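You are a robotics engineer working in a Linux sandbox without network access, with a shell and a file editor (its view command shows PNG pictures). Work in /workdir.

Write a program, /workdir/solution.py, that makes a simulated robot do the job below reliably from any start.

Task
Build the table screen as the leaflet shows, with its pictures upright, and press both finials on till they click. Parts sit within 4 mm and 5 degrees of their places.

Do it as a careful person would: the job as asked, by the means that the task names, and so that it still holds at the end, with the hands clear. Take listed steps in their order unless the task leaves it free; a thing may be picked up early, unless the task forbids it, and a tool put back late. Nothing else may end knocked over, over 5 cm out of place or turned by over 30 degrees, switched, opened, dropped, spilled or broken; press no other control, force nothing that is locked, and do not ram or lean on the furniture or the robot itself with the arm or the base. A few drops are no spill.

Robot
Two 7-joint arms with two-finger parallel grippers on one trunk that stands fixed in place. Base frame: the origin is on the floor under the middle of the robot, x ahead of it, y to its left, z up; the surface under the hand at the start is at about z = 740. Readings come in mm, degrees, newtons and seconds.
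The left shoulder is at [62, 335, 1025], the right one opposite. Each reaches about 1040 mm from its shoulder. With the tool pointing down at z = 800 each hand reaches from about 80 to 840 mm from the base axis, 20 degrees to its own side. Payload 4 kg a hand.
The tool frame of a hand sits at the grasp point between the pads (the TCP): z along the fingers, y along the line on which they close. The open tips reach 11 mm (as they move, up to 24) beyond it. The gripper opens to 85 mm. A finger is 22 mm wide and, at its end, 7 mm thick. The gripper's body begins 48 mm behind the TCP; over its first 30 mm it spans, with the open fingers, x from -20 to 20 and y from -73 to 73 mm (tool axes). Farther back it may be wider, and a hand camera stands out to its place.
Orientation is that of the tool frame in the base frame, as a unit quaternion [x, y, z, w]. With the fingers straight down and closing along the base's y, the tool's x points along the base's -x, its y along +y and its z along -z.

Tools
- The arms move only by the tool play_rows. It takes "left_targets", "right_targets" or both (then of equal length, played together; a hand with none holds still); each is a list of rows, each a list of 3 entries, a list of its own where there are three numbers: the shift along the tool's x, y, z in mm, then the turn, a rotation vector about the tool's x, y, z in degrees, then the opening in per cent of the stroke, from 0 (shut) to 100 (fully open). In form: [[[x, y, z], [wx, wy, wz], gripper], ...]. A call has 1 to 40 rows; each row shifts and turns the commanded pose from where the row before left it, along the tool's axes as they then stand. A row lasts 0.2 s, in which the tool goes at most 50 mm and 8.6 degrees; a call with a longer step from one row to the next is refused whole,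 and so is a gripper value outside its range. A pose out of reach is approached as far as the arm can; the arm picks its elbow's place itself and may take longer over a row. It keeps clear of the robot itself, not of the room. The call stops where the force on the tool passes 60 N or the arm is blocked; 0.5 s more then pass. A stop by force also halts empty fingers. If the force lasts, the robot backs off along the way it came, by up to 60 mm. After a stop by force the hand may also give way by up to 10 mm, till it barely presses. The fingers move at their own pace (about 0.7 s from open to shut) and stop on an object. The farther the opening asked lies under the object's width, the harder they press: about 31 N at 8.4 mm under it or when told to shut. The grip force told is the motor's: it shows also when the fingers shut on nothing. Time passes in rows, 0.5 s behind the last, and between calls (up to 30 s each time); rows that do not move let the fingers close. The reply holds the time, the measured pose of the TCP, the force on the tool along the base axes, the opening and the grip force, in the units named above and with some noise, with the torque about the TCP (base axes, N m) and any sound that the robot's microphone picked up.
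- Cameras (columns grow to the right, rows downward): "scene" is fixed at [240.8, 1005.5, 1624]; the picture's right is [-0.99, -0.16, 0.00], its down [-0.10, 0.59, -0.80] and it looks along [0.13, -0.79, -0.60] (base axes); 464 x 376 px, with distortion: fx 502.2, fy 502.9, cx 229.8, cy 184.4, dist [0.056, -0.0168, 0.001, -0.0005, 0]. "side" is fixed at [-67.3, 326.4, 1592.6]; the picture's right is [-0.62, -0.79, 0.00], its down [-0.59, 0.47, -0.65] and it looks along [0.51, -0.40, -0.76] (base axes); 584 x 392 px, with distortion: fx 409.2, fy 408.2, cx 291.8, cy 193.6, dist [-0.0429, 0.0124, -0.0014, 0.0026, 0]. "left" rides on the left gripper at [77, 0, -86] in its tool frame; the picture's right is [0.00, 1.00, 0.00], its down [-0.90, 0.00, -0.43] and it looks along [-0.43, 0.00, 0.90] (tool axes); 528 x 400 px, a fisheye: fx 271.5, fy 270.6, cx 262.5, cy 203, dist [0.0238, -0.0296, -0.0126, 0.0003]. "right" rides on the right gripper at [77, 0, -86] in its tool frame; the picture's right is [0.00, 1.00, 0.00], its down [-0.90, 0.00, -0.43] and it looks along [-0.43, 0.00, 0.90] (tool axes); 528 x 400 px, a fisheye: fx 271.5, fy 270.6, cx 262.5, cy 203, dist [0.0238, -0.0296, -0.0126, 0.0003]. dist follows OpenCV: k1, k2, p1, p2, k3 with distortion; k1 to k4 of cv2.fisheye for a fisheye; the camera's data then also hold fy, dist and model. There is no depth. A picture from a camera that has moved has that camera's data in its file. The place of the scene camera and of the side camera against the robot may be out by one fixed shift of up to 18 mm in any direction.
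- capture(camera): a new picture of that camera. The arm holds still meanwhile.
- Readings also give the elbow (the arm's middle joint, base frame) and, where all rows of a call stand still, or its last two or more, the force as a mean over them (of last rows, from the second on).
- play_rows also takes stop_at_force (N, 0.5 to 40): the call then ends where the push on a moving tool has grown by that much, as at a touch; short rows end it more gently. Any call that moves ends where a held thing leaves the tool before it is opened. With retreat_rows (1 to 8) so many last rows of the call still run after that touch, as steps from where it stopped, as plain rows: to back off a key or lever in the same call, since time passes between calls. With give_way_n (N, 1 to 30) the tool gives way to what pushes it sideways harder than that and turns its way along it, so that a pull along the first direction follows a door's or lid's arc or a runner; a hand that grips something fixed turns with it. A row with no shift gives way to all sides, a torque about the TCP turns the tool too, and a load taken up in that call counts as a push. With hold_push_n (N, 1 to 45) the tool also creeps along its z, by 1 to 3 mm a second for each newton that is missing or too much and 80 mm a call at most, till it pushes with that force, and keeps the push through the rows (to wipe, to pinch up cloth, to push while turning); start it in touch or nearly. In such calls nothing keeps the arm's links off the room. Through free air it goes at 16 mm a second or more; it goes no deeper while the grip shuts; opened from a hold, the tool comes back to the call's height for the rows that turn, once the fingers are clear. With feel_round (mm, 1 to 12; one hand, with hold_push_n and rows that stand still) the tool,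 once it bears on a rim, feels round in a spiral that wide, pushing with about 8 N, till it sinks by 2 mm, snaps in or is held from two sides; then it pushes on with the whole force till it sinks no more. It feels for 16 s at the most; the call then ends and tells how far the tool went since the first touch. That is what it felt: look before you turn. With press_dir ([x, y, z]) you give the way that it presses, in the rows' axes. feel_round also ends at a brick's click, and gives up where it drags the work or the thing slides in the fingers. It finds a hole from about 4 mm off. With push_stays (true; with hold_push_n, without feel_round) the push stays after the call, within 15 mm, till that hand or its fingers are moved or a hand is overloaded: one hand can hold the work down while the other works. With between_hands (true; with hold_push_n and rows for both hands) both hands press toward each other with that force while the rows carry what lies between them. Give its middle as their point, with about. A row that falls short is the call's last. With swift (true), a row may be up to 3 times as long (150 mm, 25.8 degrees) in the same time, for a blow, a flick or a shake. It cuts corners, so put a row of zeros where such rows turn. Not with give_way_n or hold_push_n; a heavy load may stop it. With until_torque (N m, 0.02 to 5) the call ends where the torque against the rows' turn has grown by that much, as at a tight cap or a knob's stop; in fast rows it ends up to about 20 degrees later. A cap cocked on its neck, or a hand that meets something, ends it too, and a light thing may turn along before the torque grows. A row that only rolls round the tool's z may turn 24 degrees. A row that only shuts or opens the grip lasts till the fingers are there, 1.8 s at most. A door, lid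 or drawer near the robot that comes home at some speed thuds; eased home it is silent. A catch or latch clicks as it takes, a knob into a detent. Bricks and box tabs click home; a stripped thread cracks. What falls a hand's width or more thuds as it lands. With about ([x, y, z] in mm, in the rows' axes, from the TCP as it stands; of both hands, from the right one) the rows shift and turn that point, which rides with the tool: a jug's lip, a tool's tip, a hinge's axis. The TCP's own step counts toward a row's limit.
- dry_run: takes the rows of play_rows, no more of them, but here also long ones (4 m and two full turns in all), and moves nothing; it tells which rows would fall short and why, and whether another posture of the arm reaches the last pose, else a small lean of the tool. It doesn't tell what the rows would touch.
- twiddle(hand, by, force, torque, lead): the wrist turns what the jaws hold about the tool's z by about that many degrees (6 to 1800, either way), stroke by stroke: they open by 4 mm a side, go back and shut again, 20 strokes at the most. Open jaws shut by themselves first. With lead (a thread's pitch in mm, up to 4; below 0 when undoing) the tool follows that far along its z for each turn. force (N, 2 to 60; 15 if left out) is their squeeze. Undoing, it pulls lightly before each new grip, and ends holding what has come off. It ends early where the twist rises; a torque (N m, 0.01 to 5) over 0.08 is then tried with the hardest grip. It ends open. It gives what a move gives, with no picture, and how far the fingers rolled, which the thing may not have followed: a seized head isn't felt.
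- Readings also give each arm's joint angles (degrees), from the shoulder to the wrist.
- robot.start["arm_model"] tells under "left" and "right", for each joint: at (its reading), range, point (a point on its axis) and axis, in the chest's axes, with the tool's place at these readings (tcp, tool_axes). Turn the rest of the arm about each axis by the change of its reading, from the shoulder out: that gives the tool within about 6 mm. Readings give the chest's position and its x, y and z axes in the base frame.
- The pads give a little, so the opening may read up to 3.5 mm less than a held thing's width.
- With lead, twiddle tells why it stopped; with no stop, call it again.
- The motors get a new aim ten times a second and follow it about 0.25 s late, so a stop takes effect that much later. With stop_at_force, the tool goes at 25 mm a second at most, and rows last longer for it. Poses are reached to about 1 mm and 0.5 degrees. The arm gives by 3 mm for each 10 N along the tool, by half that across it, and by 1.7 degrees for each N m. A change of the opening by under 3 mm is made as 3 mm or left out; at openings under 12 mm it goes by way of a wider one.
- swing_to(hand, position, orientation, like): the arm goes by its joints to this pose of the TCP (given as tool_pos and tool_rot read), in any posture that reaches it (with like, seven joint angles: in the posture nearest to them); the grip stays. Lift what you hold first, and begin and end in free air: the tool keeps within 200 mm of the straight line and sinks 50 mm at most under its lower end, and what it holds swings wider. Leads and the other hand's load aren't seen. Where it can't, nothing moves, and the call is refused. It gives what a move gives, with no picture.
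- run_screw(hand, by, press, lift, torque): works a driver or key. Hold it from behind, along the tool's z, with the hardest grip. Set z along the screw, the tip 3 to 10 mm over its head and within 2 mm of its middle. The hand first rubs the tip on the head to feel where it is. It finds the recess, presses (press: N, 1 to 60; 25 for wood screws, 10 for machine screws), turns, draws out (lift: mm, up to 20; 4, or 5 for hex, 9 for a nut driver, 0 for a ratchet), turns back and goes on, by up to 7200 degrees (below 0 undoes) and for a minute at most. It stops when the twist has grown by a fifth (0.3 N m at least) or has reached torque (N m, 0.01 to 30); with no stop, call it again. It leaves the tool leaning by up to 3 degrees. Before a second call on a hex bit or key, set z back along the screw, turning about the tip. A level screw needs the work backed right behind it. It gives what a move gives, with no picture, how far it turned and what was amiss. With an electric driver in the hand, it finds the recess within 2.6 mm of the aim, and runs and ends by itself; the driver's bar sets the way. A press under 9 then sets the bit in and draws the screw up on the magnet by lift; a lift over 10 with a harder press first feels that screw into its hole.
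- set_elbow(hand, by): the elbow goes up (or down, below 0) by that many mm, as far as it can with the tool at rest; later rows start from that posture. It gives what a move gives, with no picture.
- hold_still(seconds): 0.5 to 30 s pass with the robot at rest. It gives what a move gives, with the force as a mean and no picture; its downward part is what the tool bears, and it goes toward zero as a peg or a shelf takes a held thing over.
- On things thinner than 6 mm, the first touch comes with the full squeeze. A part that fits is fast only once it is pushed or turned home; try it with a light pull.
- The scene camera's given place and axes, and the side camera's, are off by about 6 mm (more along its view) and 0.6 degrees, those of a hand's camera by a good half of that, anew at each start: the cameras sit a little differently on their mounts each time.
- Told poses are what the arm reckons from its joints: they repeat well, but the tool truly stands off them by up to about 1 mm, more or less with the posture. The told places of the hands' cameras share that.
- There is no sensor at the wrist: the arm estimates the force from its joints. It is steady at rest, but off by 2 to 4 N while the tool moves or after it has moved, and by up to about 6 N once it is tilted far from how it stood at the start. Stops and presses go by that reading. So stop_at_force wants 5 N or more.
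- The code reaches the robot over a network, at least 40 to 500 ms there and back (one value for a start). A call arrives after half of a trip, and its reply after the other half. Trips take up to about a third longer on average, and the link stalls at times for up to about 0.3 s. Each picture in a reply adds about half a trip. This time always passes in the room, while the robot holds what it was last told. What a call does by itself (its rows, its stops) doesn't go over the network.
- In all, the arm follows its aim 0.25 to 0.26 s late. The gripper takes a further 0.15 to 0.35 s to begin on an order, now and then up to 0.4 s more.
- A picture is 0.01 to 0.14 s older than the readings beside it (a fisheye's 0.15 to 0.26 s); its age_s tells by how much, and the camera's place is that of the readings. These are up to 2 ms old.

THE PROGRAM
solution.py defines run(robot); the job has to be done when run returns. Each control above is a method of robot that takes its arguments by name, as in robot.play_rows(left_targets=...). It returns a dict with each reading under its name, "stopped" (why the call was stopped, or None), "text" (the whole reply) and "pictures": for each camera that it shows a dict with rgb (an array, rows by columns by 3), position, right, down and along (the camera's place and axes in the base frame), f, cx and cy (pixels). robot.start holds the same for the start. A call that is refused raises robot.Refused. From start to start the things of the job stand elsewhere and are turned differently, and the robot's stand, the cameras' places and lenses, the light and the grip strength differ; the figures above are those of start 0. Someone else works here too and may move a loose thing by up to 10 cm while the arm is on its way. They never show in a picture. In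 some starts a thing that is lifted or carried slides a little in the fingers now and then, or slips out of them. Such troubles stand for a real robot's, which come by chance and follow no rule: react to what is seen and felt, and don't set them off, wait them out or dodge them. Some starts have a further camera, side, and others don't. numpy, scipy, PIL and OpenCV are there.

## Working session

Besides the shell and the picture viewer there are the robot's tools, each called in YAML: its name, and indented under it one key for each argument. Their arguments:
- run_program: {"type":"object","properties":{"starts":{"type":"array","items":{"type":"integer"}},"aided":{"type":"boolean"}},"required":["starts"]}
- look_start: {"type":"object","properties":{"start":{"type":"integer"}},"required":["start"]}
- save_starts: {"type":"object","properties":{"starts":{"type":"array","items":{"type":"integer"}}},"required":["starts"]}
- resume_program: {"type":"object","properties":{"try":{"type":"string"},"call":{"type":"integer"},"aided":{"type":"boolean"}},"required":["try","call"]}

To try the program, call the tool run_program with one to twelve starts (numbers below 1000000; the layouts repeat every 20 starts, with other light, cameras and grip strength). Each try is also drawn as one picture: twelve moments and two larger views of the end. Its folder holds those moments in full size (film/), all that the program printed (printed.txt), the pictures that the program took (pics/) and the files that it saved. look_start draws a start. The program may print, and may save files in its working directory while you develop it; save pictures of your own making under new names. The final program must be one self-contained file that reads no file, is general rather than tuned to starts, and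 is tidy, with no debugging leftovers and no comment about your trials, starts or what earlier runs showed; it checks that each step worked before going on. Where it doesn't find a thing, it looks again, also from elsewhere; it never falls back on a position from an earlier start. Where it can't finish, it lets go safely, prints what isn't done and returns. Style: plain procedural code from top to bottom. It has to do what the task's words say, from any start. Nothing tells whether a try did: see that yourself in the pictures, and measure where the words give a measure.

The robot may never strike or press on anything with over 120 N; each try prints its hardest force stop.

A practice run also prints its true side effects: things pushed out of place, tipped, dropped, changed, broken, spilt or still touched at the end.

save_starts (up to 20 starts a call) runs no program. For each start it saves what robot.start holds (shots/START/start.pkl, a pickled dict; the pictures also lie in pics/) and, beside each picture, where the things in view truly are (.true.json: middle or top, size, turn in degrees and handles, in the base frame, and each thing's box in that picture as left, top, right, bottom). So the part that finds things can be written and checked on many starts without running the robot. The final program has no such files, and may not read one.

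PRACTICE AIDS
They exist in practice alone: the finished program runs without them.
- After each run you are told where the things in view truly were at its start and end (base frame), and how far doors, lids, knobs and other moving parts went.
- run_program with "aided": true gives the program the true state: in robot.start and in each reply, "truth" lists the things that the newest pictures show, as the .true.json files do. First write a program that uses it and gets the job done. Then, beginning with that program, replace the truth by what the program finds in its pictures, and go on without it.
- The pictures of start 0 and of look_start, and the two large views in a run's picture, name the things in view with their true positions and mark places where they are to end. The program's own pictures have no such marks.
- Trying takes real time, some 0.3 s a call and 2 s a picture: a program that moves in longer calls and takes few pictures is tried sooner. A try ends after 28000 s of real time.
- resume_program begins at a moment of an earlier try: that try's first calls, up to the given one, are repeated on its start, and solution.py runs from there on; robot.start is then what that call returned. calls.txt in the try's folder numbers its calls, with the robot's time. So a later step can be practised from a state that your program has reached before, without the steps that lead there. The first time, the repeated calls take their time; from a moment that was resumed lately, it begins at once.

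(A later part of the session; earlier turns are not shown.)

View /workdir/runs/020_start32/film.png

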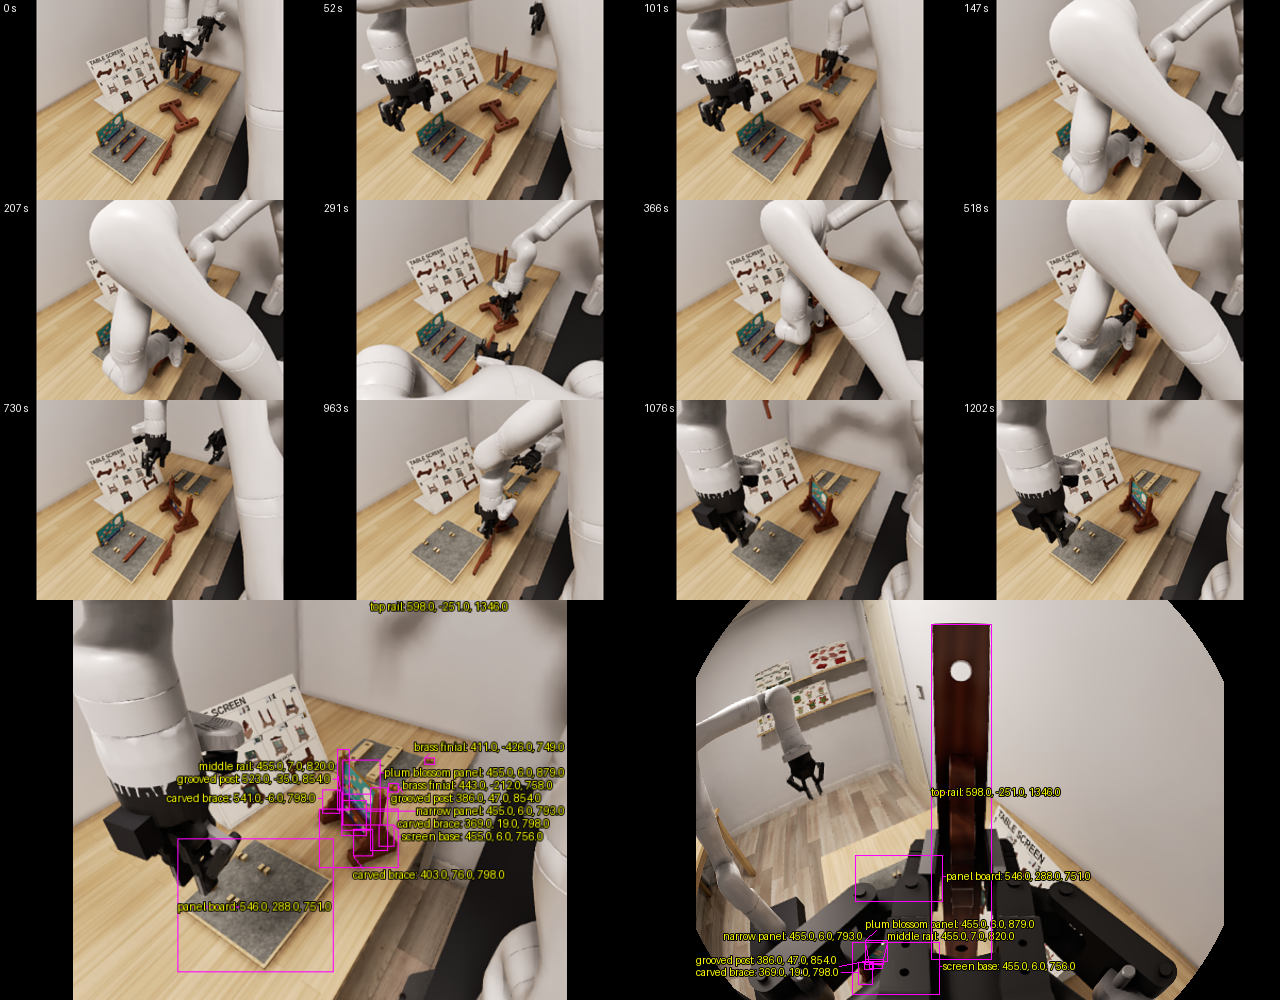

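```bash
cd /workdir && python3 - <<'EOF'
import pickle,numpy as np,glob
np.set_printoptions(precision=1,suppress=True,linewidth=200)
from scipy.spatial.transform import Rotation as R
log=pickle.load(open('runs/020_start32/log.pkl','rb'))
for i in list(range(517,546))+list(range(600,606)):
    n,k,o=log[i]
    if n=='swing_to':
        print(i,k['hand'],np.array(k['position']),R.from_quat(k['orientation']).as_matrix()[:,2].round(2),np.array(k['like']),'REF' if isinstance(o,tuple) else 'ok')
    elif n=='play_rows': print(i,'now',o['right_tool_pos'],R.from_quat(o['right_tool_rot']).as_matrix()[:,2].round(2),o['right_joint angles'])
print(log[0][2]['arm_model']['right']['range'])
# all refusals in all runs
for f in sorted(glob.glob('runs/0[12]*/log.pkl')):
    try: lg=pickle.load(open(f,'rb'))
    except Exception: continue
    r=[i for i,e in enumerate(lg) if isinstance(e[2],tuple)]
    if r: print(f,len(r),r[:8])
EOF
```

```text
517 now [577.5, 100.7, 1036.4] [-0.3  0.6 -0.7] [27.1, 58.9, 25.7, 29.7, 114.4, -103.7, -171.7]
518 right [ 857.2  117.5 1374.7] [0.9 0.5 0.1] [  33.4   44.2   12.2   42.6   57.6   -4.4 -121.5] REF
519 right [ 859.   124.2 1314. ] [0.8 0.6 0. ] [  27.    45.2    0.3   47.3   63.6   -8.8 -126. ] REF
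520 right [ 870.3  123.1 1308.7] [0.8 0.6 0. ] [  22.3   47.7  -12.2   44.    70.8   -4.  -130.5] REF
521 left [ 430.5  479.5 1100.2] [-0.  0. -1.] [-22.2  11.8   0.   83.1   0.   85.  102.3] ok
522 right [ 850.4  130.1 1333. ] [0.8 0.5 0.1] [  33.7   44.1   12.8   47.7   57.2   -9.3 -121.3] REF
523 right [ 853.6  132.7 1285.2] [ 0.8  0.6 -0. ] [  26.8   45.7    0.3   50.    63.9  -11.7 -126.3] REF
524 right [ 844.6  136.6 1341.3] [0.9 0.5 0.1] [  40.5   44.5   25.3   48.1   51.1   -8.7 -116.7] REF
525 right [ 781.2  110.  1276.8] [ 0.5  0.9 -0.2] [  25.2   45.    25.5   45.7   85.4  -56.8 -107.3] ok
526 right [ 881.  -178.3 1398.4] [1.  0.2 0.1] [ 23.3  31.2  25.3  61.5  56.5 -10.  -43. ] REF
527 right [ 841.3 -356.  1324.5] [ 1.  -0.2 -0.2] [ 10.4  24.2  11.5  69.4  43.4  13.8 -11.7] REF
528 right [ 823.7 -300.3 1365.1] [ 1.  -0.2 -0.1] [33.4 24.2 36.5 70.  42.  13.9 -9.5] REF
529 right [ 834.5 -327.2 1341.8] [ 1.  -0.2 -0.2] [ 22.   24.   24.   69.7  42.7  13.8 -50.6] REF
530 right [ 841.5 -355.9 1324.4] [ 1.  -0.2 -0.2] [ 10.4  24.2  11.5  69.3  43.4  13.8 -51.7] REF
531 right [ 823.6 -300.1 1365.2] [ 1.  -0.2 -0.1] [ 33.4  24.2  36.5  70.   42.   13.9 -49.5] REF
532 right [ 812.1 -284.1 1386.3] [ 1.  -0.2 -0.1] [  43.6   25.5   49.    70.2   40.3   14.1 -137. ] REF
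533 right [ 856.3 -396.  1274. ] [ 0.9 -0.1 -0.3] [-19.5  29.5 -26.   68.6  50.4  14.7  30.4] REF
534 now [754.4, 57.3, 1286.9] [ 0.5  0.9 -0.2] [22.8, 38.0, 24.3, 57.2, 85.1, -60.6, -101.0]
535 right [ 796.  -321.2 1370. ] [ 1.  -0.2 -0.1] [  42.4   22.3   49.    75.4   39.9   12.  -134.2] REF
536 right [ 769.7 -419.5 1297.7] [ 0.9 -0.2 -0.2] [ 5.3 15.  12.2 85.2 42.5  7.1 -4.5] REF
537 right [ 761.  -468.9 1297.4] [ 0.9 -0.2 -0.3] [-9.6 14.9 -0.3 84.8 40.8  7.2 -1.5] REF
538 now [727.4, 4.5, 1297.3] [ 0.5  0.9 -0.2] [19.4, 32.4, 24.2, 65.0, 85.7, -65.2, -97.4]
539 right [ 748.9 -434.1 1299.1] [ 0.9 -0.2 -0.2] [ 3.6 12.3 12.2 88.9 42.9  4.8 -2.7] REF
540 right [ 748.1 -433.3 1298.3] [ 0.9 -0.2 -0.2] [  3.6  12.2  12.1  89.1  42.8   4.8 -42.7] REF
541 right [ 739.  -477.5 1299.6] [ 0.9 -0.2 -0.2] [-11.3  12.1  -0.4  88.7  41.1   4.9 -39.7] REF
542 right [ 707.6 -539.  1326.8] [ 0.9 -0.3 -0.2] [-28.2  10.  -12.9  88.5  38.    5.6 -34.4] REF
543 right [ 748.  -433.3 1298.5] [ 0.9 -0.2 -0.2] [   3.6   12.2   12.1   89.1   42.8    4.8 -132.7] REF
544 now [700.9, -48.5, 1307.8] [ 0.5  0.9 -0.2] [15.3, 27.7, 24.6, 70.9, 86.9, -70.4, -95.1]
545 right [ 730.3 -450.6 1304.7] [ 0.9 -0.2 -0.2] [   1.5    9.9   12.1   91.9   43.5    2.4 -131.5] REF
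600 right [ 819.3 -423.6 1456.2] [ 1.  -0.2  0.1] [ 5.2 20.1 15.6 66.3 45.3  2.4 35.3] REF
601 right [ 831.2 -391.5 1440.5] [ 1.  -0.1  0. ] [-1.6 21.1  3.1 65.9 50.3  2.7 31.7] REF
602 right [ 845.6 -348.9 1413.4] [ 1. -0. -0.] [-7.1 23.3 -9.4 65.7 56.2  3.8 27.5] REF
603 right [ 845.8 -223.1 1377.9] [ 1.   0.1 -0. ] [ 17.2  24.2  15.6  71.4  45.3  -6.8 -82. ] REF
604 right [ 847.1 -186.9 1356.3] [ 1.   0.2 -0. ] [ 10.5  25.3   3.1  71.1  51.7  -6.3 -86.7] REF
605 right [ 846.4 -248.2 1363.7] [ 1.   0.1 -0. ] [ 24.2  25.   28.1  74.3  39.   -9.2 -77.1] REF
[[-175.0, 175.0], [-126.0, 126.0], [-175.0, 175.0], [2.0, 145.0], [-175.0, 175.0], [-117.0, 117.0], [-175.0, 175.0]]
runs/011_start8/log.pkl 2 [64, 67]
runs/012_start10/log.pkl 3 [361, 362, 363]
runs/012_start17/log.pkl 39 [349, 441, 443, 478, 479, 480, 482, 483]
runs/017_start12/log.pkl 5 [464, 465, 584, 586, 588]
runs/018_start1/log.pkl 7 [540, 541, 542, 543, 544, 548, 550]
runs/018_start17/log.pkl 1 [407]
runs/020_start22/log.pkl 1 [498]
runs/020_start32/log.pkl 234 [518, 519, 520, 522, 523, 524, 526, 527]
runs/020_start35/log.pkl 7 [504, 505, 507, 510, 511, 512, 514]
runs/020_start38/log.pkl 2 [460, 462]
```

```bash
cd /workdir && cat > /tmp/r1.py <<'EOF'
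import pickle,glob,sys
import numpy as np
np.set_printoptions(precision=0,suppress=True,linewidth=220)
src=''.join(open(f).read() for f in sorted(glob.glob('/workdir/src/[a-z]_*.py')))
exec(src)
rows=[]
for f in sorted(glob.glob('runs/01[78]*/log.pkl')+glob.glob('runs/02*/log.pkl')):
    lg=pickle.load(open(f,'rb'))
    if 'arm_model' not in lg[0][2] or 'pictures' not in lg[0][2]: continue
    set_up_arms(lg[0][2]); last=lg[0][2]
    for i,(n,k,o) in enumerate(lg):
        if n=='swing_to':
            h=k['hand']; a=np.array(last[h+'_joint angles']); b=np.array(k['like'])
            P=np.array([forward(h,j)[0][:3,3] for j in joint_path(a,b)])
            st=np.linspace(P[0],P[-1],40)
            stray=np.linalg.norm(P[:,None]-st,axis=2).min(1).max(); sink=st[:,2].min()-P[:,2].min()
            ref=isinstance(o,tuple)
            got=None if ref else np.array(o[h+'_joint angles'])
            rows.append((f[5:16],i,h[0],ref,a,b,stray,sink,got,o[1] if ref else ''))
        if isinstance(o,dict) and 'left_joint angles' in o: last=o
pickle.dump(rows,open('/tmp/swings.pkl','wb'))
print(len(rows))
seen={}
for r in rows:
    if r[3]:
        seen[r[0]]=seen.get(r[0],0)+1
        if seen[r[0]]<8: print(r[0],r[1],r[2],r[4],r[5],round(r[6]),round(r[7]),r[9][:40])
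ok=[r for r in rows if not r[3]]
j6=np.array([abs(r[5][5]) for r in ok]); print('ok with small j6',np.sort(j6)[:40])
print('ok stray',np.sort([r[6] for r in ok])[-10:],'sink',np.sort([r[7] for r in ok])[-10:])
d=np.array([abs(r[8]-r[5]).max() for r in ok]); print('dev',np.sort(d)[-20:])
for r in sorted(ok,key=lambda r:-abs(r[8]-r[5]).max())[:10]: print(r[0],r[1],r[4],r[5],r[8])
EOF
python3 /tmp/r1.py
```

```text
2346
017_start12 464 r [  29.   58.   28.   29.  115. -104. -171.] [ 34.  44.  13.  46.  58.  -8. -31.] 123 0 it found no way there; nothing moved
017_start12 465 r [  29.   58.   28.   29.  115. -104. -171.] [ 28.  45.   2.  47.  64.  -9. -35.] 114 0 it found no way there; nothing moved
017_start12 584 r [ 16.  19.  -2. 107.  40.  -1.  62.] [  9.  29.   0. 128.  82. -87. -23.] 67 6 it found no way there; nothing moved
017_start12 586 r [ -1.  17. -24. 101.  37.  11.  68.] [-10.  31. -25. 127.  84. -74. -22.] 72 32 it found no way there; nothing moved
017_start12 588 r [-16.  10. -39. 104.  26.  15.  79.] [-10.  37. -25. 128.  84. -73. -15.] 85 13 it found no way there; nothing moved
018_start1/ 540 l [  43.   67.    4.   11.  -11.   88. -151.] [-18.  29. -25. 116. -69. 111. -40.] 93 8 it found no way there; nothing moved
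018_start1/ 541 l [  43.   67.    4.   11.  -11.   88. -151.] [-18.  29. -25. 116. -69. 111. -40.] 93 8 it found no way there; nothing moved
018_start1/ 542 l [  43.   67.    4.   11.  -11.   88. -151.] [ 10.  40.   2.  47.  -6.  87. -25.] 47 0 it found no way there; nothing moved
018_start1/ 543 l [  43.   67.    4.   11.  -11.   88. -151.] [ 20.  40.  15.  48.  -8.  87. -22.] 41 0 it found no way there; nothing moved
018_start1/ 544 l [  43.   67.    4.   11.  -11.   88. -151.] [  1.  40. -10.  47.  -3.  87. -27.] 53 0 it found no way there; nothing moved
018_start1/ 548 l [-12.  33.  -1. 101. -29.  96.   8.] [ -0.  55.   0. 119. -58. 108.  -5.] 14 0 it found no way there; nothing moved
018_start1/ 550 l [-12.  30.  -1.  99. -29. 101.   5.] [-18.  61. -25. 118. -53.  90. -16.] 23 23 it found no way there; nothing moved
018_start17 407 r [ 15.  37. -18.  62. -31.  63. -20.] [ 48.  24.   0.  66.   0.  91. 126.] 37 21 it found no way there; nothing moved
020_start22 498 r [11. 23. -2. 91. 39.  9. 56.] [ 14.  27.   0. 117.  79. -82. -35.] 92 0 it found no way there; nothing moved
020_start32 518 r [  27.   59.   26.   30.  114. -104. -172.] [  33.   44.   12.   43.   58.   -4. -122.] 126 0 it found no way there; nothing moved
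020_start32 519 r [  27.   59.   26.   30.  114. -104. -172.] [  27.   45.    0.   47.   64.   -9. -126.] 112 0 it found no way there; nothing moved
020_start32 520 r [  27.   59.   26.   30.  114. -104. -172.] [  22.   48.  -12.   44.   71.   -4. -130.] 111 0 it found no way there; nothing moved
020_start32 522 r [  27.   59.   26.   30.  114. -104. -172.] [  34.   44.   13.   48.   57.   -9. -121.] 118 0 it found no way there; nothing moved
020_start32 523 r [  27.   59.   26.   30.  114. -104. -172.] [  27.   46.    0.   50.   64.  -12. -126.] 106 0 it found no way there; nothing moved
020_start32 524 r [  27.   59.   26.   30.  114. -104. -172.] [  40.   45.   25.   48.   51.   -9. -117.] 125 0 it found no way there; nothing moved
020_start32 526 r [  24.   45.   23.   46.   87.  -56. -107.] [ 23.  31.  25.  62.  56. -10. -43.] 50 0 it found no way there; nothing moved
020_start35 504 r [ 60.  11.  -2. 116. -23.  12.  65.] [ 74.  14.   0. 128. -77. -41.  45.] 42 0 it found no way there; nothing moved
020_start35 505 r [ 60.  11.  -2. 116. -23.  12.  65.] [ 53.  19. -25. 128. -73. -50.  42.] 43 0 it found no way there; nothing moved
020_start35 507 r [ 64.   8.   2. 113. -18.  18.  59.] [ 95.  12.  25. 127. -81. -34.  49.] 43 0 it found no way there; nothing moved
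020_start35 510 r [ 25.  12.  -0. 104. -39.  23.  75.] [ 74.  12.   0. 126. -81. -40.  50.] 64 0 it found no way there; nothing moved
020_start35 511 r [ 25.  12.  -0. 104. -39.  23.  75.] [ 53.  19. -25. 128. -73. -50.  42.] 63 0 it found no way there; nothing moved
020_start35 512 r [ 25.  12.  -0. 104. -39.  23.  75.] [ 95.  12.  25. 127. -81. -34.  49.] 59 0 it found no way there; nothing moved
020_start35 514 r [ -1.  16. -36. 113.  21.   5.  12.] [-30.  21. -75. 123.  90. -12. -59.] 17 0 it found no way there; nothing moved
020_start38 460 r [ 11.  58. -45.  22.  39. 105. -58.] [  7.  44. -23.  63.  73.   0. -51.] 101 1 it found no way there; nothing moved
020_start38 462 r [ 12.  58. -44.  20.  39. 107. -57.] [  7.  45. -22.  62.  73.   2. -48.] 98 2 it found no way there; nothing moved
ok with small j6 [0. 0. 0. 0. 1. 1. 1. 2. 2. 2. 3. 3. 3. 3. 4. 4. 4. 4. 4. 5. 5. 5. 5. 5. 5. 6. 6. 6. 6. 7. 7. 7. 7. 7. 7. 7. 7. 9. 9. 9.]
ok stray [133. 134. 136. 137. 138. 138. 138. 141. 144. 148.] sink [30. 30. 30. 30. 30. 30. 30. 30. 30. 30.]
dev [  5.   5.   5.   6.   6.   6.   6.   6.   6.   6.   7.   7.   7.   7.   7.   8.   8.   8.   9. 100.]
017_start19 341 [  7.  32.   2.  51.  -1.  98. -97.] [ 53.  34.   0.  46.  -0. 100.   6.] [  7.  32.  -2.  50.   1.  98. -94.]
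020_start36 440 [  38.   46.    2.   21.   -1.  113. -141.] [  -7.   19.  -50.  117.   -7.   -5. -156.] [  -7.   19.  -51.  117.  -16.   -5. -146.]
018_start17 536 [ -3.  39.   1. 123.  77. -47.  25.] [ -2.  27.   2. 113.  51.  -4.  44.] [ -2.  27.   2. 113.  59.  -4.  36.]
017_start12 303 [-56. -15. -48. 125. -60.  61. -83.] [-46.  17. -36. 126.  22.  -2. -47.] [-47.  17. -38. 126.  14.  -2. -39.]
020_start28 493 [-20.  18.  -2. 113. -47.  95.  62.] [ 25.   1.  12. 120.  -2.  65.  95.] [ 17.   1.   4. 120.  -2.  65.  94.]
020_start38 439 [ -3.  48. -40.  76.  82.  15. -48.] [ 10.  62. -75.  20.  67. 111. -75.] [ 10.  61. -68.  21.  59. 110. -75.]
020_start34 249 [-21.  12.   2.  83.  -0.  85. 103.] [-22.  27.   1. 104.  43.   3.  44.] [-22.  26.   2. 104.  36.   2.  51.]
017_start12 406 [-11.  22.   1.  77.  -0.  82.  11.] [-14.  33.   0. 102.  49.  -1.   2.] [-14.  33.  -0. 102.  42.  -0.   9.]
018_start1/ 39 [-10.  21.   2.  69.  -1.  89.  12.] [  64.  -15.   25.  114.   -1.   52. -165.] [  58.  -14.   20.  114.   -4.   52. -161.]
018_start13 38 [-11.  22.   0.  76.  -0.  82.  12.] [-20.  26.   0. 108.  44.   0.   1.] [-20.  26.  -0. 108.  38.   1.   8.]
```

```bash
cd /workdir && cat >> /tmp/r1.py <<'EOF'
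print('----')
lg=pickle.load(open('runs/020_start32/log.pkl','rb')); set_up_arms(lg[0][2])
out=[]
for r in rows:
    h='left' if r[2]=='l' else 'right'
    T=forward(h,r[5])[0]; S=forward(h,r[4])[0]
    out.append((r[0],r[1],r[2],r[3],T[:3,3],T[2,2],S[2,2],r[4],r[5]))
print('highest ok'); 
for o in sorted([o for o in out if not o[3]],key=lambda o:-o[4][2])[:14]: print(o[0],o[1],o[2],o[4],round(o[5],2),round(o[6],2),o[7],o[8])
print('flattest ok')
for o in sorted([o for o in out if not o[3]],key=lambda o:-o[5])[:10]: print(o[0],o[1],o[2],o[4],round(o[5],2),round(o[6],2),o[7],o[8])
print('refused'); seen={}
for o in out:
    if o[3]:
        seen[o[0]]=seen.get(o[0],0)+1
        if seen[o[0]]<8:print(o[0],o[1],o[2],o[4],round(o[5],2),round(o[6],2),o[7],o[8])
EOF
python3 /tmp/r1.py | sed -n '/----/,$p'
```

```text
----
highest ok
017_start12 467 r [ 689. -171. 1523.] 0.88 0.58 [  23.   56.   -1.   38.   55. -101. -153.] [  19.   52.  -24.   47.  -10. -100. -136.]
017_start12 466 r [ 523.  138. 1424.] 0.58 -0.75 [  29.   58.   28.   29.  115. -104. -171.] [  24.   55.    2.   38.   53. -102. -153.]
017_start5/ 108 l [ 711.  150. 1412.] -0.08 -0.38 [ 4. 22.  1. 74. 53. 28. 43.] [  8.   8.  -0.  83. 105. -16.  40.]
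018_start5/ 107 l [ 697.  152. 1383.] -0.12 -0.42 [ 5. 18. -1. 80. 51. 29. 42.] [  9.   6.  -0.  88. 103. -13.  41.]
020_start32 525 r [ 783.  110. 1277.] -0.17 -0.71 [  27.   59.   26.   30.  114. -104. -172.] [  25.   45.   25.   46.   85.  -57. -107.]
017_start5/ 107 l [ 797.  400. 1265.] -0.37 -0.99 [-2. 36. -0. 66.  2. 72. 44.] [ 3. 22. -0. 75. 54. 28. 42.]
018_start5/ 106 l [ 765.  377. 1249.] -0.42 -0.99 [ 1. 30. -0. 72. -0. 71. 42.] [ 5. 18. -1. 80. 52. 29. 41.]
017_start5/ 109 l [ 471.  118. 1242.] -0.74 -0.07 [  8.   8.   0.  83. 102. -16.  42.] [ 14.  -6.   0.  91. 156. -59.  38.]
020_start38 108 l [ 655.  275. 1220.] -0.35 -0.73 [-23.  16. -24.  96.  39.  33.  66.] [-35.   4. -38. 108.  83.  -6.  72.]
018_start5/ 108 l [ 471.  118. 1216.] -0.74 -0.12 [ 10.   6.   0.  88. 103. -12.  41.] [ 14.  -6.   0.  96. 154. -55.  40.]
020_start34 640 r [ 885. -283. 1207.] -0.25 -0.25 [  9.  61.   2.  57. 106. -93. -59.] [ 3. 33.  1. 75. 53. -5. 12.]
017_start12 468 r [ 755. -222. 1202.] -0.29 0.88 [  19.   52.  -24.   48.   -9. -100. -136.] [  14.   49.  -49.   56.  -73.  -99. -118.]
018_start10 196 r [ 424. -169. 1192.] -1.0 -1.0 [ -8.  19.  -0.  56.  -0. 104. 103.] [ 24.  12.   0.  66.   0. 102. -35.]
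020_start27 215 r [ 401.   51. 1191.] -1.0 -1.0 [ -6.  30.  -3.  39.   2. 111.  95.] [ 48.  31.   0.  37.   0. 112. 159.]
flattest ok
017_start12 467 r [ 689. -171. 1523.] 0.88 0.58 [  23.   56.   -1.   38.   55. -101. -153.] [  19.   52.  -24.   47.  -10. -100. -136.]
017_start12 466 r [ 523.  138. 1424.] 0.58 -0.75 [  29.   58.   28.   29.  115. -104. -171.] [  24.   55.    2.   38.   53. -102. -153.]
018_start1/ 554 l [ 271.   81. 1105.] 0.26 -0.42 [-16.  42. -19. 113.  84. -45. 117.] [-18.  48. -25. 120. 122. -98. 157.]
018_start13 345 r [409.   1. 928.] 0.09 -0.56 [ -9.  12. -25. 132.  89. -39. 134.] [-12.  74. -25. 137.  68. -82.  35.]
020_start28 434 r [ 318.   74. 1077.] 0.0 -0.32 [ 23.  34.  -2. 102.  79. -52. -42.] [ 18.  41.   0. 107. 101. -97. -31.]
018_start6/ 506 r [ 365.  -60. 1033.] 0.0 -0.71 [-12.  25.  -3. 106. -32.  82.  75.] [ -1.  46.   0. 108. -65. 102. 157.]
018_start4/ 424 r [ 458.    4. 1042.] 0.0 -0.64 [ 11.  21.   1. 116.  40.  -9. -20.] [  5.  40.   0. 127.  74. -86. -12.]
020_start38 464 r [ 368.  -24. 1110.] 0.0 -0.7 [ -1.  49. -35.  63. -13.  98.  42.] [-14.  39. -25. 107. -66.  89. 141.]
018_start5/ 445 r [ 421.  -31. 1034.] 0.0 -0.55 [-15.  48. -25.  76. -31.  87. 125.] [-17.  50. -25. 107. -68.  80. 150.]
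020_start20 498 r [ 450.   44. 1068.] 0.0 -0.75 [  4.  45. -13.  66. -27.  91.  26.] [  0.  59. -25.  72. -59.  97. 125.]
refused
017_start12 464 r [ 850.  129. 1353.] 0.07 -0.75 [  29.   58.   28.   29.  115. -104. -171.] [ 34.  44.  13.  46.  58.  -8. -31.]
017_start12 465 r [ 858.  126. 1320.] 0.03 -0.75 [  29.   58.   28.   29.  115. -104. -171.] [ 28.  45.   2.  47.  64.  -9. -35.]
017_start12 584 r [ 382.   29. 1103.] -0.0 -0.58 [ 16.  19.  -2. 107.  40.  -1.  62.] [  9.  29.   0. 128.  82. -87. -23.]
017_start12 586 r [ 383.   29. 1109.] -0.0 -0.58 [ -1.  17. -24. 101.  37.  11.  68.] [-10.  31. -25. 127.  84. -74. -22.]
017_start12 588 r [ 383.   29. 1074.] -0.0 -0.58 [-16.  10. -39. 104.  26.  15.  79.] [-10.  37. -25. 128.  84. -73. -15.]
018_start1/ 540 l [ 271.   81. 1230.] 0.26 -0.97 [  43.   67.    4.   11.  -11.   88. -151.] [-18.  29. -25. 116. -69. 111. -40.]
018_start1/ 541 l [ 271.   81. 1230.] 0.26 -0.97 [  43.   67.    4.   11.  -11.   88. -151.] [-18.  29. -25. 116. -69. 111. -40.]
018_start1/ 542 l [ 664.  204. 1060.] -0.99 -0.97 [  43.   67.    4.   11.  -11.   88. -151.] [ 10.  40.   2.  47.  -6.  87. -25.]
018_start1/ 543 l [ 660.  184. 1060.] -0.99 -0.97 [  43.   67.    4.   11.  -11.   88. -151.] [ 20.  40.  15.  48.  -8.  87. -22.]
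018_start1/ 544 l [ 667.  223. 1061.] -0.98 -0.97 [  43.   67.    4.   11.  -11.   88. -151.] [  1.  40. -10.  47.  -3.  87. -27.]
018_start1/ 548 l [ 271.   81. 1034.] 0.26 -0.54 [-12.  33.  -1. 101. -29.  96.   8.] [ -0.  55.   0. 119. -58. 108.  -5.]
018_start1/ 550 l [ 272.   81. 1024.] 0.26 -0.54 [-12.  30.  -1.  99. -29. 101.   5.] [-18.  61. -25. 118. -53.  90. -16.]
018_start17 407 r [ 382.   29. 1105.] -1.0 -0.72 [ 15.  37. -18.  62. -31.  63. -20.] [ 48.  24.   0.  66.   0.  91. 126.]
020_start22 498 r [ 417.   73. 1147.] 0.0 -0.51 [11. 23. -2. 91. 39.  9. 56.] [ 14.  27.   0. 117.  79. -82. -35.]
020_start32 518 r [ 859.  118. 1375.] 0.1 -0.72 [  27.   59.   26.   30.  114. -104. -172.] [  33.   44.   12.   43.   58.   -4. -122.]
020_start32 519 r [ 860.  125. 1314.] 0.02 -0.72 [  27.   59.   26.   30.  114. -104. -172.] [  27.   45.    0.   47.   64.   -9. -126.]
020_start32 520 r [ 872.  123. 1309.] 0.02 -0.72 [  27.   59.   26.   30.  114. -104. -172.] [  22.   48.  -12.   44.   71.   -4. -130.]
020_start32 522 r [ 852.  130. 1333.] 0.05 -0.71 [  27.   59.   26.   30.  114. -104. -172.] [  34.   44.   13.   48.   57.   -9. -121.]
020_start32 523 r [ 855.  133. 1285.] -0.01 -0.71 [  27.   59.   26.   30.  114. -104. -172.] [  27.   46.    0.   50.   64.  -12. -126.]
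020_start32 524 r [ 846.  137. 1341.] 0.06 -0.71 [  27.   59.   26.   30.  114. -104. -172.] [  40.   45.   25.   48.   51.   -9. -117.]
020_start32 526 r [ 882. -178. 1399.] 0.06 -0.17 [  24.   45.   23.   46.   87.  -56. -107.] [ 23.  31.  25.  62.  56. -10. -43.]
020_start35 504 r [ 384.   73. 1033.] -0.5 -0.74 [ 60.  11.  -2. 116. -23.  12.  65.] [ 74.  14.   0. 128. -77. -41.  45.]
020_start35 505 r [ 383.   74. 1015.] -0.5 -0.74 [ 60.  11.  -2. 116. -23.  12.  65.] [ 53.  19. -25. 128. -73. -50.  42.]
020_start35 507 r [ 384.   73. 1049.] -0.5 -0.74 [ 64.   8.   2. 113. -18.  18.  59.] [ 95.  12.  25. 127. -81. -34.  49.]
020_start35 510 r [ 384.   73. 1049.] -0.5 -0.67 [ 25.  12.  -0. 104. -39.  23.  75.] [ 74.  12.   0. 126. -81. -40.  50.]
020_start35 511 r [ 383.   74. 1015.] -0.5 -0.67 [ 25.  12.  -0. 104. -39.  23.  75.] [ 53.  19. -25. 128. -73. -50.  42.]
020_start35 512 r [ 384.   73. 1049.] -0.5 -0.67 [ 25.  12.  -0. 104. -39.  23.  75.] [ 95.  12.  25. 127. -81. -34.  49.]
020_start35 514 r [ 393.   65. 1084.] -0.5 -0.66 [ -1.  16. -36. 113.  21.   5.  12.] [-30.  21. -75. 123.  90. -12. -59.]
020_start38 460 r [ 881.  -13. 1180.] -0.24 -1.0 [ 11.  58. -45.  22.  39. 105. -58.] [  7.  44. -23.  63.  73.   0. -51.]
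020_start38 462 r [ 888.  -16. 1159.] -0.27 -1.0 [ 12.  58. -44.  20.  39. 107. -57.] [  7.  45. -22.  62.  73.   2. -48.]
```

```bash
cd /workdir && cat > /tmp/x1.py <<'EOF'


def _run_x(robot):
    set_up_arms(robot.start)
    def sw(hand, j, like=True):
        j = np.array(j, float); g = forward(hand, j)[0]
        try:
            k = dict(like=j.tolist()) if like else {}
            r = robot.swing_to(hand=hand, position=g[:3, 3].tolist(), orientation=Rotation.from_matrix(g[:3, :3]).as_quat().tolist(), **k)
            take_readings(r); print('ok ', j, g[:3, 3].round(), arms[hand]['joints'].round()); return True
        except robot.Refused as e:
            print('REF', j, g[:3, 3].round(), like, e); return False
    sw('left', [-22, 12, 0, 83, 0, 85, 102])
    sw('right', [0, 30, 0, 70, 0, 70, 30])
    sw('right', [10, 30, 10, 70, 40, 30, -40])
    sw('right', [15, 35, 20, 60, 70, -20, -80])
    A = [24, 45, 23, 46, 87, -56, -107]
    sw('right', A)
    for j in ([23, 31, 25, 62, 56, -10, -43], [10.4, 24.2, 11.5, 69.4, 43.4, 13.8, -11.7], [-19.5, 29.5, -26, 68.6, 50.4, 14.7, 30.4], [23, 36, 25, 56, 66, -25, -63],
              [23, 31, 25, 62, 56, -30, -43], [23, 31, 25, 62, 46, 25, -43], [23, 31, 25, 72, 56, -10, -43], [23, 41, 25, 62, 56, -10, -43], [23, 51, 25, 62, 56, -10, -43]):
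        if sw('right', j) or sw('right', j, False): sw('right', A)
run = _run_x
EOF
cat src/[a-z]_*.py /tmp/x1.py > solution.py
```

```text
(no output)
```

run_program:
  starts: [32]
  aided: true

```text
start 32: the program ran to its end; ended at 111 s after 23 calls; force stops 0; side effects: none; picture: runs/021_start32/film.png
truly, at the start (base frame, mm): screen base middle [454.0, 5.0, 756.0], turned -30.0 degrees; carved brace middle [527.0, -227.0, 789.0], turned -90.0 degrees; carved brace middle [527.0, -289.0, 789.0], turned -90.0 degrees; carved brace middle [527.0, -351.0, 789.0], turned -90.0 degrees; carved brace middle [527.0, -413.0, 789.0], turned -90.0 degrees; grooved post middle [615.0, -270.0, 851.0], turned -180.0 degrees; grooved post middle [615.0, -370.0, 851.0], turned -180.0 degrees; narrow panel middle [571.0, 288.0, 769.0], turned -91.0 degrees; middle rail middle [511.0, 289.0, 756.0], turned -91.0 degrees; plum blossom panel middle [641.0, 287.0, 801.0], turned -91.0 degrees; top rail middle [382.0, 231.0, 751.0], turned 97.0 degrees; brass finial middle [444.0, -208.0, 758.0], turned 165.0 degrees; brass finial middle [411.0, -426.0, 749.0], turned 118.0 degrees; post board middle [545.0, -320.0, 755.0], turned -90.0 degrees; panel board middle [546.0, 288.0, 751.0], turned -91.0 degrees
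truly, at the end (base frame, mm): screen base middle [454.0, 5.0, 756.0], turned -30.0 degrees; carved brace middle [527.0, -227.0, 789.0], turned -90.0 degrees; carved brace middle [527.0, -289.0, 789.0], turned -90.0 degrees; carved brace middle [527.0, -351.0, 789.0], turned -90.0 degrees; carved brace middle [527.0, -413.0, 789.0], turned -90.0 degrees; grooved post middle [615.0, -270.0, 851.0], turned -180.0 degrees; grooved post middle [615.0, -370.0, 851.0], turned -180.0 degrees; narrow panel middle [571.0, 288.0, 769.0], turned -91.0 degrees; middle rail middle [511.0, 289.0, 756.0], turned -91.0 degrees; plum blossom panel middle [641.0, 287.0, 801.0], turned -91.0 degrees; top rail middle [382.0, 231.0, 751.0], turned 97.0 degrees; brass finial middle [444.0, -208.0, 758.0], turned 165.0 degrees; brass finial middle [411.0, -426.0, 749.0], turned 118.0 degrees; panel board middle [546.0, 288.0, 751.0], turned -91.0 degrees
ok  [-22.  12.   0.  83.   0.  85. 102.] [ 432.  479. 1099.] [-21.  12.   2.  83.  -1.  85. 102.]
ok  [ 0. 30.  0. 70.  0. 70. 30.] [ 634. -328. 1030.] [ 1. 30.  1. 70. -1. 70. 30.]
ok  [ 10.  30.  10.  70.  40.  30. -40.] [ 826. -397. 1183.] [ 10.  30.  11.  69.  39.  31. -39.]
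ok  [ 15.  35.  20.  60.  70. -20. -80.] [ 905. -185. 1348.] [ 14.  35.  17.  60.  69. -19. -78.]
ok  [  24.   45.   23.   46.   87.  -56. -107.] [ 786.  106. 1272.] [  24.   45.   22.   46.   87.  -55. -107.]
ok  [ 23.  31.  25.  62.  56. -10. -43.] [ 882. -181. 1396.] [ 22.  31.  24.  62.  54. -10. -40.]
ok  [  24.   45.   23.   46.   87.  -56. -107.] [ 786.  106. 1272.] [  24.   45.   21.   46.   88.  -55. -106.]
ok  [ 10.4  24.2  11.5  69.4  43.4  13.8 -11.7] [ 843. -356. 1324.] [ 10.  24.  10.  70.  44.  14. -12.]
ok  [  24.   45.   23.   46.   87.  -56. -107.] [ 786.  106. 1272.] [  23.   45.   21.   46.   88.  -55. -107.]
ok  [-19.5  29.5 -26.   68.6  50.4  14.7  30.4] [ 858. -396. 1274.] [-19.  29. -26.  69.  49.  14.  32.]
ok  [  24.   45.   23.   46.   87.  -56. -107.] [ 786.  106. 1272.] [  24.   45.   22.   47.   87.  -55. -106.]
ok  [ 23.  36.  25.  56.  66. -25. -63.] [ 880.  -77. 1390.] [ 23.  36.  26.  56.  66. -25. -64.]
ok  [  24.   45.   23.   46.   87.  -56. -107.] [ 786.  106. 1272.] [  24.   45.   22.   46.   88.  -56. -107.]
ok  [ 23.  31.  25.  62.  56. -30. -43.] [ 844.  -88. 1433.] [ 22.  31.  24.  62.  57. -30. -43.]
ok  [  24.   45.   23.   46.   87.  -56. -107.] [ 786.  106. 1272.] [  24.   45.   23.   46.   87.  -56. -107.]
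ok  [ 23.  31.  25.  62.  46.  25. -43.] [ 860. -343. 1308.] [ 23.  31.  24.  62.  46.  25. -44.]
ok  [  24.   45.   23.   46.   87.  -56. -107.] [ 786.  106. 1272.] [  24.   45.   22.   46.   88.  -55. -107.]
ok  [ 23.  31.  25.  72.  56. -10. -43.] [ 877. -205. 1291.] [ 22.  31.  24.  72.  54. -10. -40.]
ok  [  24.   45.   23.   46.   87.  -56. -107.] [ 786.  106. 1272.] [  24.   45.   22.   46.   88.  -55. -107.]
ok  [ 23.  41.  25.  62.  56. -10. -43.] [ 930. -161. 1249.] [ 23.  41.  26.  62.  58. -11. -46.]
ok  [  24.   45.   23.   46.   87.  -56. -107.] [ 786.  106. 1272.] [  24.   45.   22.   46.   88.  -56. -107.]
ok  [ 23.  51.  25.  62.  56. -10. -43.] [ 954. -151. 1095.] [ 23.  51.  25.  62.  55. -11. -42.]
ok  [  24.   45.   23.   46.   87.  -56. -107.] [ 786.  106. 1272.] [  24.   45.   22.   46.   88.  -56. -107.]
```

```bash
cd /workdir && cat > /tmp/r2.py <<'EOF'
import pickle,glob,sys
import numpy as np
np.set_printoptions(precision=0,suppress=True,linewidth=220)
src=''.join(open(f).read() for f in sorted(glob.glob('/workdir/src/[a-z]_*.py')))
exec(src)
n_=0
for f in sorted(glob.glob('runs/01[2-8]*/log.pkl')+glob.glob('runs/020*/log.pkl')):
    lg=pickle.load(open(f,'rb'))
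    if 'arm_model' not in lg[0][2] or 'pictures' not in lg[0][2]: continue
    set_up_arms(lg[0][2]); last=lg[0][2]; c=0
    for i,(n,k,o) in enumerate(lg):
        if n=='swing_to' and 'like' in k:
            h=k['hand']; a=np.array(last[h+'_joint angles']); b=np.array(k['like'])
            load=last[h+'_grip_force']>5 and last[h+'_gripper_width']>2
            ref=isinstance(o,tuple)
            Z=np.array([forward(h,j)[0][2,2] for j in joint_path(a,b)])
            if load: n_+=1
            if load and (ref or min(abs(a[5]),abs(b[5]))<35 or a[5]*b[5]<0 or Z.max()>max(Z[0],Z[-1])+0.1):
                c+=ref
                if c<5 or not ref: print(f[5:16],i,h[0],'REF' if ref else 'ok ',last[h+'_gripper_width'],a,b,forward(h,b)[0][:3,3],'z %.2f %.2f max %.2f'%(Z[0],Z[-1],Z.max()))
        if isinstance(o,dict) and 'left_joint angles' in o: last=o
print(n_)
EOF
python3 /tmp/r2.py
```

```text
012_start0/ 474 r ok  29.0 [  8.  22.   0. 134.  -0.  24. -22.] [-18.  28.   0. 122.  -0.  30.   3.] [ 400. -440.  813.] z -1.00 -1.00 max -1.00
012_start17 328 l ok  12.1 [  20.   18.    2.  131.   -1.   30. -103.] [  -3.   52.    0.   78.  -51.   65. -147.] [632. 143. 859.] z -1.00 -0.71 max -0.71
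012_start17 349 r REF 22.3 [ 27.  37.   3.  64. -43.  66. -12.] [ 48.  24.   0.  72.  -0.  85. 127.] [ 382.   28. 1071.] z -0.75 -1.00 max -0.75
012_start17 400 r ok  17.7 [  -1.    3.    2.  108.    1.   71. -139.] [  2.  29.   1.  97.  53. -16. -88.] [ 789. -247. 1077.] z -1.00 -0.43 max -0.43
012_start17 401 r ok  17.7 [  2.  29.   1.  96.  55. -15. -90.] [   6.   55.    0.   86.  105. -102.  -38.] [ 472.    4. 1025.] z -0.43 -0.00 max -0.00
012_start17 441 r REF 17.7 [ 13.  25. -13. 118.  -5.  38.  97.] [  8.  48.   0. 134. -88.  90.   2.] [303.  16. 993.] z -0.99 -0.00 max -0.00
012_start17 443 r REF 17.7 [ 10.  18. -14. 113.  -5.  50.  98.] [  8.  48.   0. 134. -88.  90.   2.] [303.  16. 993.] z -0.99 -0.00 max -0.00
012_start17 478 r REF 17.7 [-22.  12.  -0.  83.   0.  85. 102.] [  4.  44.   0. 103. -78.  83. -34.] [468.   3. 999.] z -1.00 -0.22 max -0.22
012_start4/ 355 r ok  17.9 [-12.  32. -38.  89.  33.  41.  56.] [-37.  28. -75. 124.  67.  -8. -30.] [ 455.    6. 1059.] z -0.89 -0.50 max -0.50
012_start4/ 367 r ok  17.9 [-22.  27. -56. 127.  55. -15. -17.] [-18.  24. -50. 126.  65. -18. -29.] [ 455.    9. 1008.] z -0.54 -0.55 max -0.54
012_start4/ 375 r ok  17.9 [-19.  24. -50. 127.  63. -18. -26.] [-18.  23. -50. 126.  65. -18. -29.] [ 456.    9. 1009.] z -0.55 -0.55 max -0.55
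012_start4/ 384 r ok  17.9 [-18.  24. -50. 127.  61. -20. -24.] [-20.  18. -25. 105.  31.  33.  39.] [ 593. -378.  995.] z -0.53 -0.86 max -0.53
012_start4/ 385 r ok  17.9 [-21.  18. -26. 105.  31.  33.  39.] [-22.  12.   0.  83.  -0.  85. 102.] [ 430. -480. 1100.] z -0.87 -1.00 max -0.87
012_start4/ 417 r ok  17.9 [  20.   16.   -2.  127. -104.   35.  134.] [  21.   15.    0.  127. -103.   35.  133.] [ 456.   11. 1010.] z -0.56 -0.57 max -0.56
012_start5/ 528 r ok  17.7 [  28.   18.   -2.   84.    2.   78. -106.] [ 15.  31.  -0.  96.  52.  -9. -67.] [ 755. -100. 1039.] z -1.00 -0.51 max -0.51
012_start5/ 529 r ok  17.7 [ 14.  31.  -1.  96.  51.  -9. -66.] [  0.  44.   0. 108. 103. -97. -28.] [ 421.  -28. 1050.] z -0.51 -0.00 max -0.00
012_start7/ 368 r ok  29.2 [ -7.  25.  -1. 128.   0.  26.   9.] [-16.  47.   0.  80.  -0.  53. 108.] [ 600. -480.  813.] z -1.00 -1.00 max -1.00
012_start7/ 386 r ok  17.7 [ 16.  24.   1.  72.   4.  79. -44.] [  3.  35.   0.  85.  56. -12. -39.] [ 851. -241. 1084.] z -1.00 -0.40 max -0.40
012_start7/ 387 r ok  17.7 [  3.  35.   0.  85.  53. -12. -36.] [ -10.   46.    0.   97.  108. -103.  -34.] [ 479. -113. 1060.] z -0.39 -0.00 max -0.00
012_start8/ 492 r ok  17.8 [ 48.  15.   6.  87.   6.  76. -74.] [ 33.  29.   3.  97.  54. -10. -51.] [ 663.   73. 1056.] z -0.99 -0.49 max -0.49
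012_start8/ 493 r ok  17.8 [ 35.  29.   5.  98.  52. -11. -51.] [ 25.  36.   2. 102.  78. -54. -40.] [ 525.  146. 1027.] z -0.49 -0.34 max -0.34
012_start8/ 503 r ok  17.8 [  11.   40.    0.  103.  107. -102.  -35.] [ 36.  42.  11.  98.  42. -26. -46.] [678.  86. 944.] z -0.00 -0.50 max -0.00
012_start8/ 504 r ok  17.8 [ 37.  42.  13.  99.  42. -27. -46.] [ 63.  43.  25.  94. -23.  48. -58.] [400.  40. 812.] z -0.50 -1.00 max -0.50Traceback (most recent call last):
  File "/tmp/r2.py", line 10, in <module>
    set_up_arms(lg[0][2]); last=lg[0][2]; c=0
    ~~~~~~~~~~~^^^^^^^^^^
  File "<string>", line 489, in set_up_arms
KeyError: 'left'
```

```bash
cd /workdir && sed -i "s/if 'arm_model' not in lg\[0\]\[2\] or 'pictures' not in lg\[0\]\[2\]: continue/if 'arm_model' not in lg[0][2] or 'left' not in lg[0][2].get('pictures',{}): continue/; s/runs\/01\[2-8\]/runs\/01[3-8]/" /tmp/r2.py && python3 /tmp/r2.py | awk '$4=="REF" || $5<17 || $5>19'
```

```text
017_start12 464 r REF 22.4 [  29.   58.   28.   29.  115. -104. -171.] [ 34.  44.  13.  46.  58.  -8. -31.] [ 850.  129. 1353.] z -0.75 0.07 max 0.10
017_start12 465 r REF 22.4 [  29.   58.   28.   29.  115. -104. -171.] [ 28.  45.   2.  47.  64.  -9. -35.] [ 858.  126. 1320.] z -0.75 0.03 max 0.08
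017_start12 467 r ok  22.4 [  23.   56.   -1.   38.   55. -101. -153.] [  19.   52.  -24.   47.  -10. -100. -136.] [ 689. -171. 1523.] z 0.58 0.88 max 1.00
017_start12 584 r REF 17.7 [ 16.  19.  -2. 107.  40.  -1.  62.] [  9.  29.   0. 128.  82. -87. -23.] [ 382.   29. 1103.] z -0.58 -0.00 max -0.00
017_start12 586 r REF 17.7 [ -1.  17. -24. 101.  37.  11.  68.] [-10.  31. -25. 127.  84. -74. -22.] [ 383.   29. 1109.] z -0.58 -0.00 max -0.00
018_start1/ 540 l REF 17.6 [  43.   67.    4.   11.  -11.   88. -151.] [-18.  29. -25. 116. -69. 111. -40.] [ 271.   81. 1231.] z -0.97 0.26 max 0.26
018_start1/ 541 l REF 17.6 [  43.   67.    4.   11.  -11.   88. -151.] [-18.  29. -25. 116. -69. 111. -40.] [ 271.   81. 1231.] z -0.97 0.26 max 0.26
018_start1/ 542 l REF 17.6 [  43.   67.    4.   11.  -11.   88. -151.] [ 10.  40.   2.  47.  -6.  87. -25.] [ 664.  203. 1060.] z -0.97 -0.99 max -0.97
018_start1/ 543 l REF 17.6 [  43.   67.    4.   11.  -11.   88. -151.] [ 20.  40.  15.  48.  -8.  87. -22.] [ 660.  184. 1060.] z -0.97 -0.99 max -0.97
018_start13 496 r ok  30.4 [ 30.  23.  -1. 132.   1.  26. 136.] [ 36.  34.   0. 110.   0.  36. 132.] [400. -80. 811.] z -1.00 -1.00 max -1.00
018_start17 387 l ok  12.1 [  18.   16.   -1.  130.    0.   34. -105.] [  -3.   52.    0.   78.  -51.   65. -147.] [632. 144. 860.] z -1.00 -0.71 max -0.71
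018_start17 407 r REF 22.0 [ 15.  37. -18.  62. -31.  63. -20.] [ 48.  24.   0.  66.   0.  91. 126.] [ 383.   29. 1105.] z -0.72 -1.00 max -0.72
020_start22 498 r REF 17.5 [11. 23. -2. 91. 39.  9. 56.] [ 14.  27.   0. 117.  79. -82. -35.] [ 417.   73. 1147.] z -0.51 0.00 max 0.00
020_start32 518 r REF 22.0 [  27.   59.   26.   30.  114. -104. -172.] [  33.   44.   12.   43.   58.   -4. -122.] [ 859.  118. 1375.] z -0.72 0.10 max 0.14
020_start32 519 r REF 22.0 [  27.   59.   26.   30.  114. -104. -172.] [  27.   45.    0.   47.   64.   -9. -126.] [ 860.  125. 1314.] z -0.72 0.02 max 0.08
020_start32 520 r REF 22.0 [  27.   59.   26.   30.  114. -104. -172.] [  22.   48.  -12.   44.   71.   -4. -130.] [ 872.  123. 1309.] z -0.72 0.02 max 0.08
020_start32 522 r REF 22.0 [  27.   59.   26.   30.  114. -104. -172.] [  34.   44.   13.   48.   57.   -9. -121.] [ 852.  130. 1333.] z -0.71 0.05 max 0.09
020_start35 504 r REF 18.0 [ 60.  11.  -2. 116. -23.  12.  65.] [ 74.  14.   0. 128. -77. -41.  45.] [ 384.   73. 1033.] z -0.74 -0.50 max -0.50
020_start35 505 r REF 18.0 [ 60.  11.  -2. 116. -23.  12.  65.] [ 53.  19. -25. 128. -73. -50.  42.] [ 383.   74. 1015.] z -0.74 -0.50 max -0.50
020_start35 507 r REF 18.0 [ 64.   8.   2. 113. -18.  18.  59.] [ 95.  12.  25. 127. -81. -34.  49.] [ 384.   73. 1049.] z -0.74 -0.50 max -0.50
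020_start35 510 r REF 17.7 [ 25.  12.  -0. 104. -39.  23.  75.] [ 74.  12.   0. 126. -81. -40.  50.] [ 384.   73. 1049.] z -0.67 -0.50 max -0.50
020_start38 460 r REF 17.5 [ 11.  58. -45.  22.  39. 105. -58.] [  7.  44. -23.  63.  73.   0. -51.] [ 881.  -13. 1180.] z -1.00 -0.24 max -0.24
020_start38 462 r REF 17.5 [ 12.  58. -44.  20.  39. 107. -57.] [  7.  45. -22.  62.  73.   2. -48.] [ 888.  -16. 1159.] z -1.00 -0.27 max -0.27
633
```

```bash
cd /workdir && cat > solution.py <<'EOF'
import numpy as np, pickle
EOF
cat src/[a-z]_*.py > solution.py; python3 - <<'EOF'
import pickle
lg=pickle.load(open('/workdir/runs/020_start32/log.pkl','rb'))
s={k:v for k,v in lg[0][2].items() if k in('arm_model','chest position','chest axes')}
open('/workdir/solution.py','a').write('''

_S = %r
def run(robot):
    chest = shift(*_S["chest position"]); chest[:3, :3] = np.array(_S["chest axes"]).T
    for hand in HANDS:
        model = _S["arm_model"][hand]; tool = shift(*model["tcp"]); tool[:3, :3] = np.array(model["tool_axes"]).T
        arms[hand] = {"zero": np.array(model["at"]), "range": np.array(model["range"]), "tool": chest @ tool, "points": carry(chest, np.array(model["point"])), "axes": unit(np.array(model["axis"]) @ chest[:3, :3].T)}
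    take_readings(robot.start)
    np.set_printoptions(precision=0, suppress=True, linewidth=200)
    def sw(hand, j, like=True):
        j = np.array(j, float); g = forward(hand, j)[0]
        try:
            k = dict(like=j.tolist()) if like else {}
            r = robot.swing_to(hand=hand, position=g[:3, 3].tolist(), orientation=Rotation.from_matrix(g[:3, :3]).as_quat().tolist(), **k)
            take_readings(r); print('ok ', j, g[:3, 3].round(), g[:3, 2] * 100, arms[hand]['joints'].round(), arms[hand]['width']); return True
        except robot.Refused as e:
            print('REF', j, g[:3, 3].round(), g[:3, 2] * 100, like); return False
    A = np.array([24, 45, 23, 46, 87, -56, -107.]); B = np.array([23, 31, 25, 62, 56, -10, -43.])
    for f in (0.1, 0.25, 0.5, 0.75, 1):
        if sw('right', A + f * (B - A)): sw('right', A)
    for i in range(7):
        j = A.copy(); j[i] = B[i]
        if sw('right', j): sw('right', A)
    for j in ([24, 45, 23, 46, 87, 0, -107], [24, 45, 23, 46, 87, 40, -107], [24, 45, 23, 46, 40, -56, -107], [24, 60, 23, 46, 87, -10, -107]):
        if sw('right', j): sw('right', A)
    for f in np.linspace(0.1, 1, 10): sw('right', A + f * (B - A))
''' % (s,))
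EOF
python3 -m py_compile solution.py
```

```text
(no output)
```

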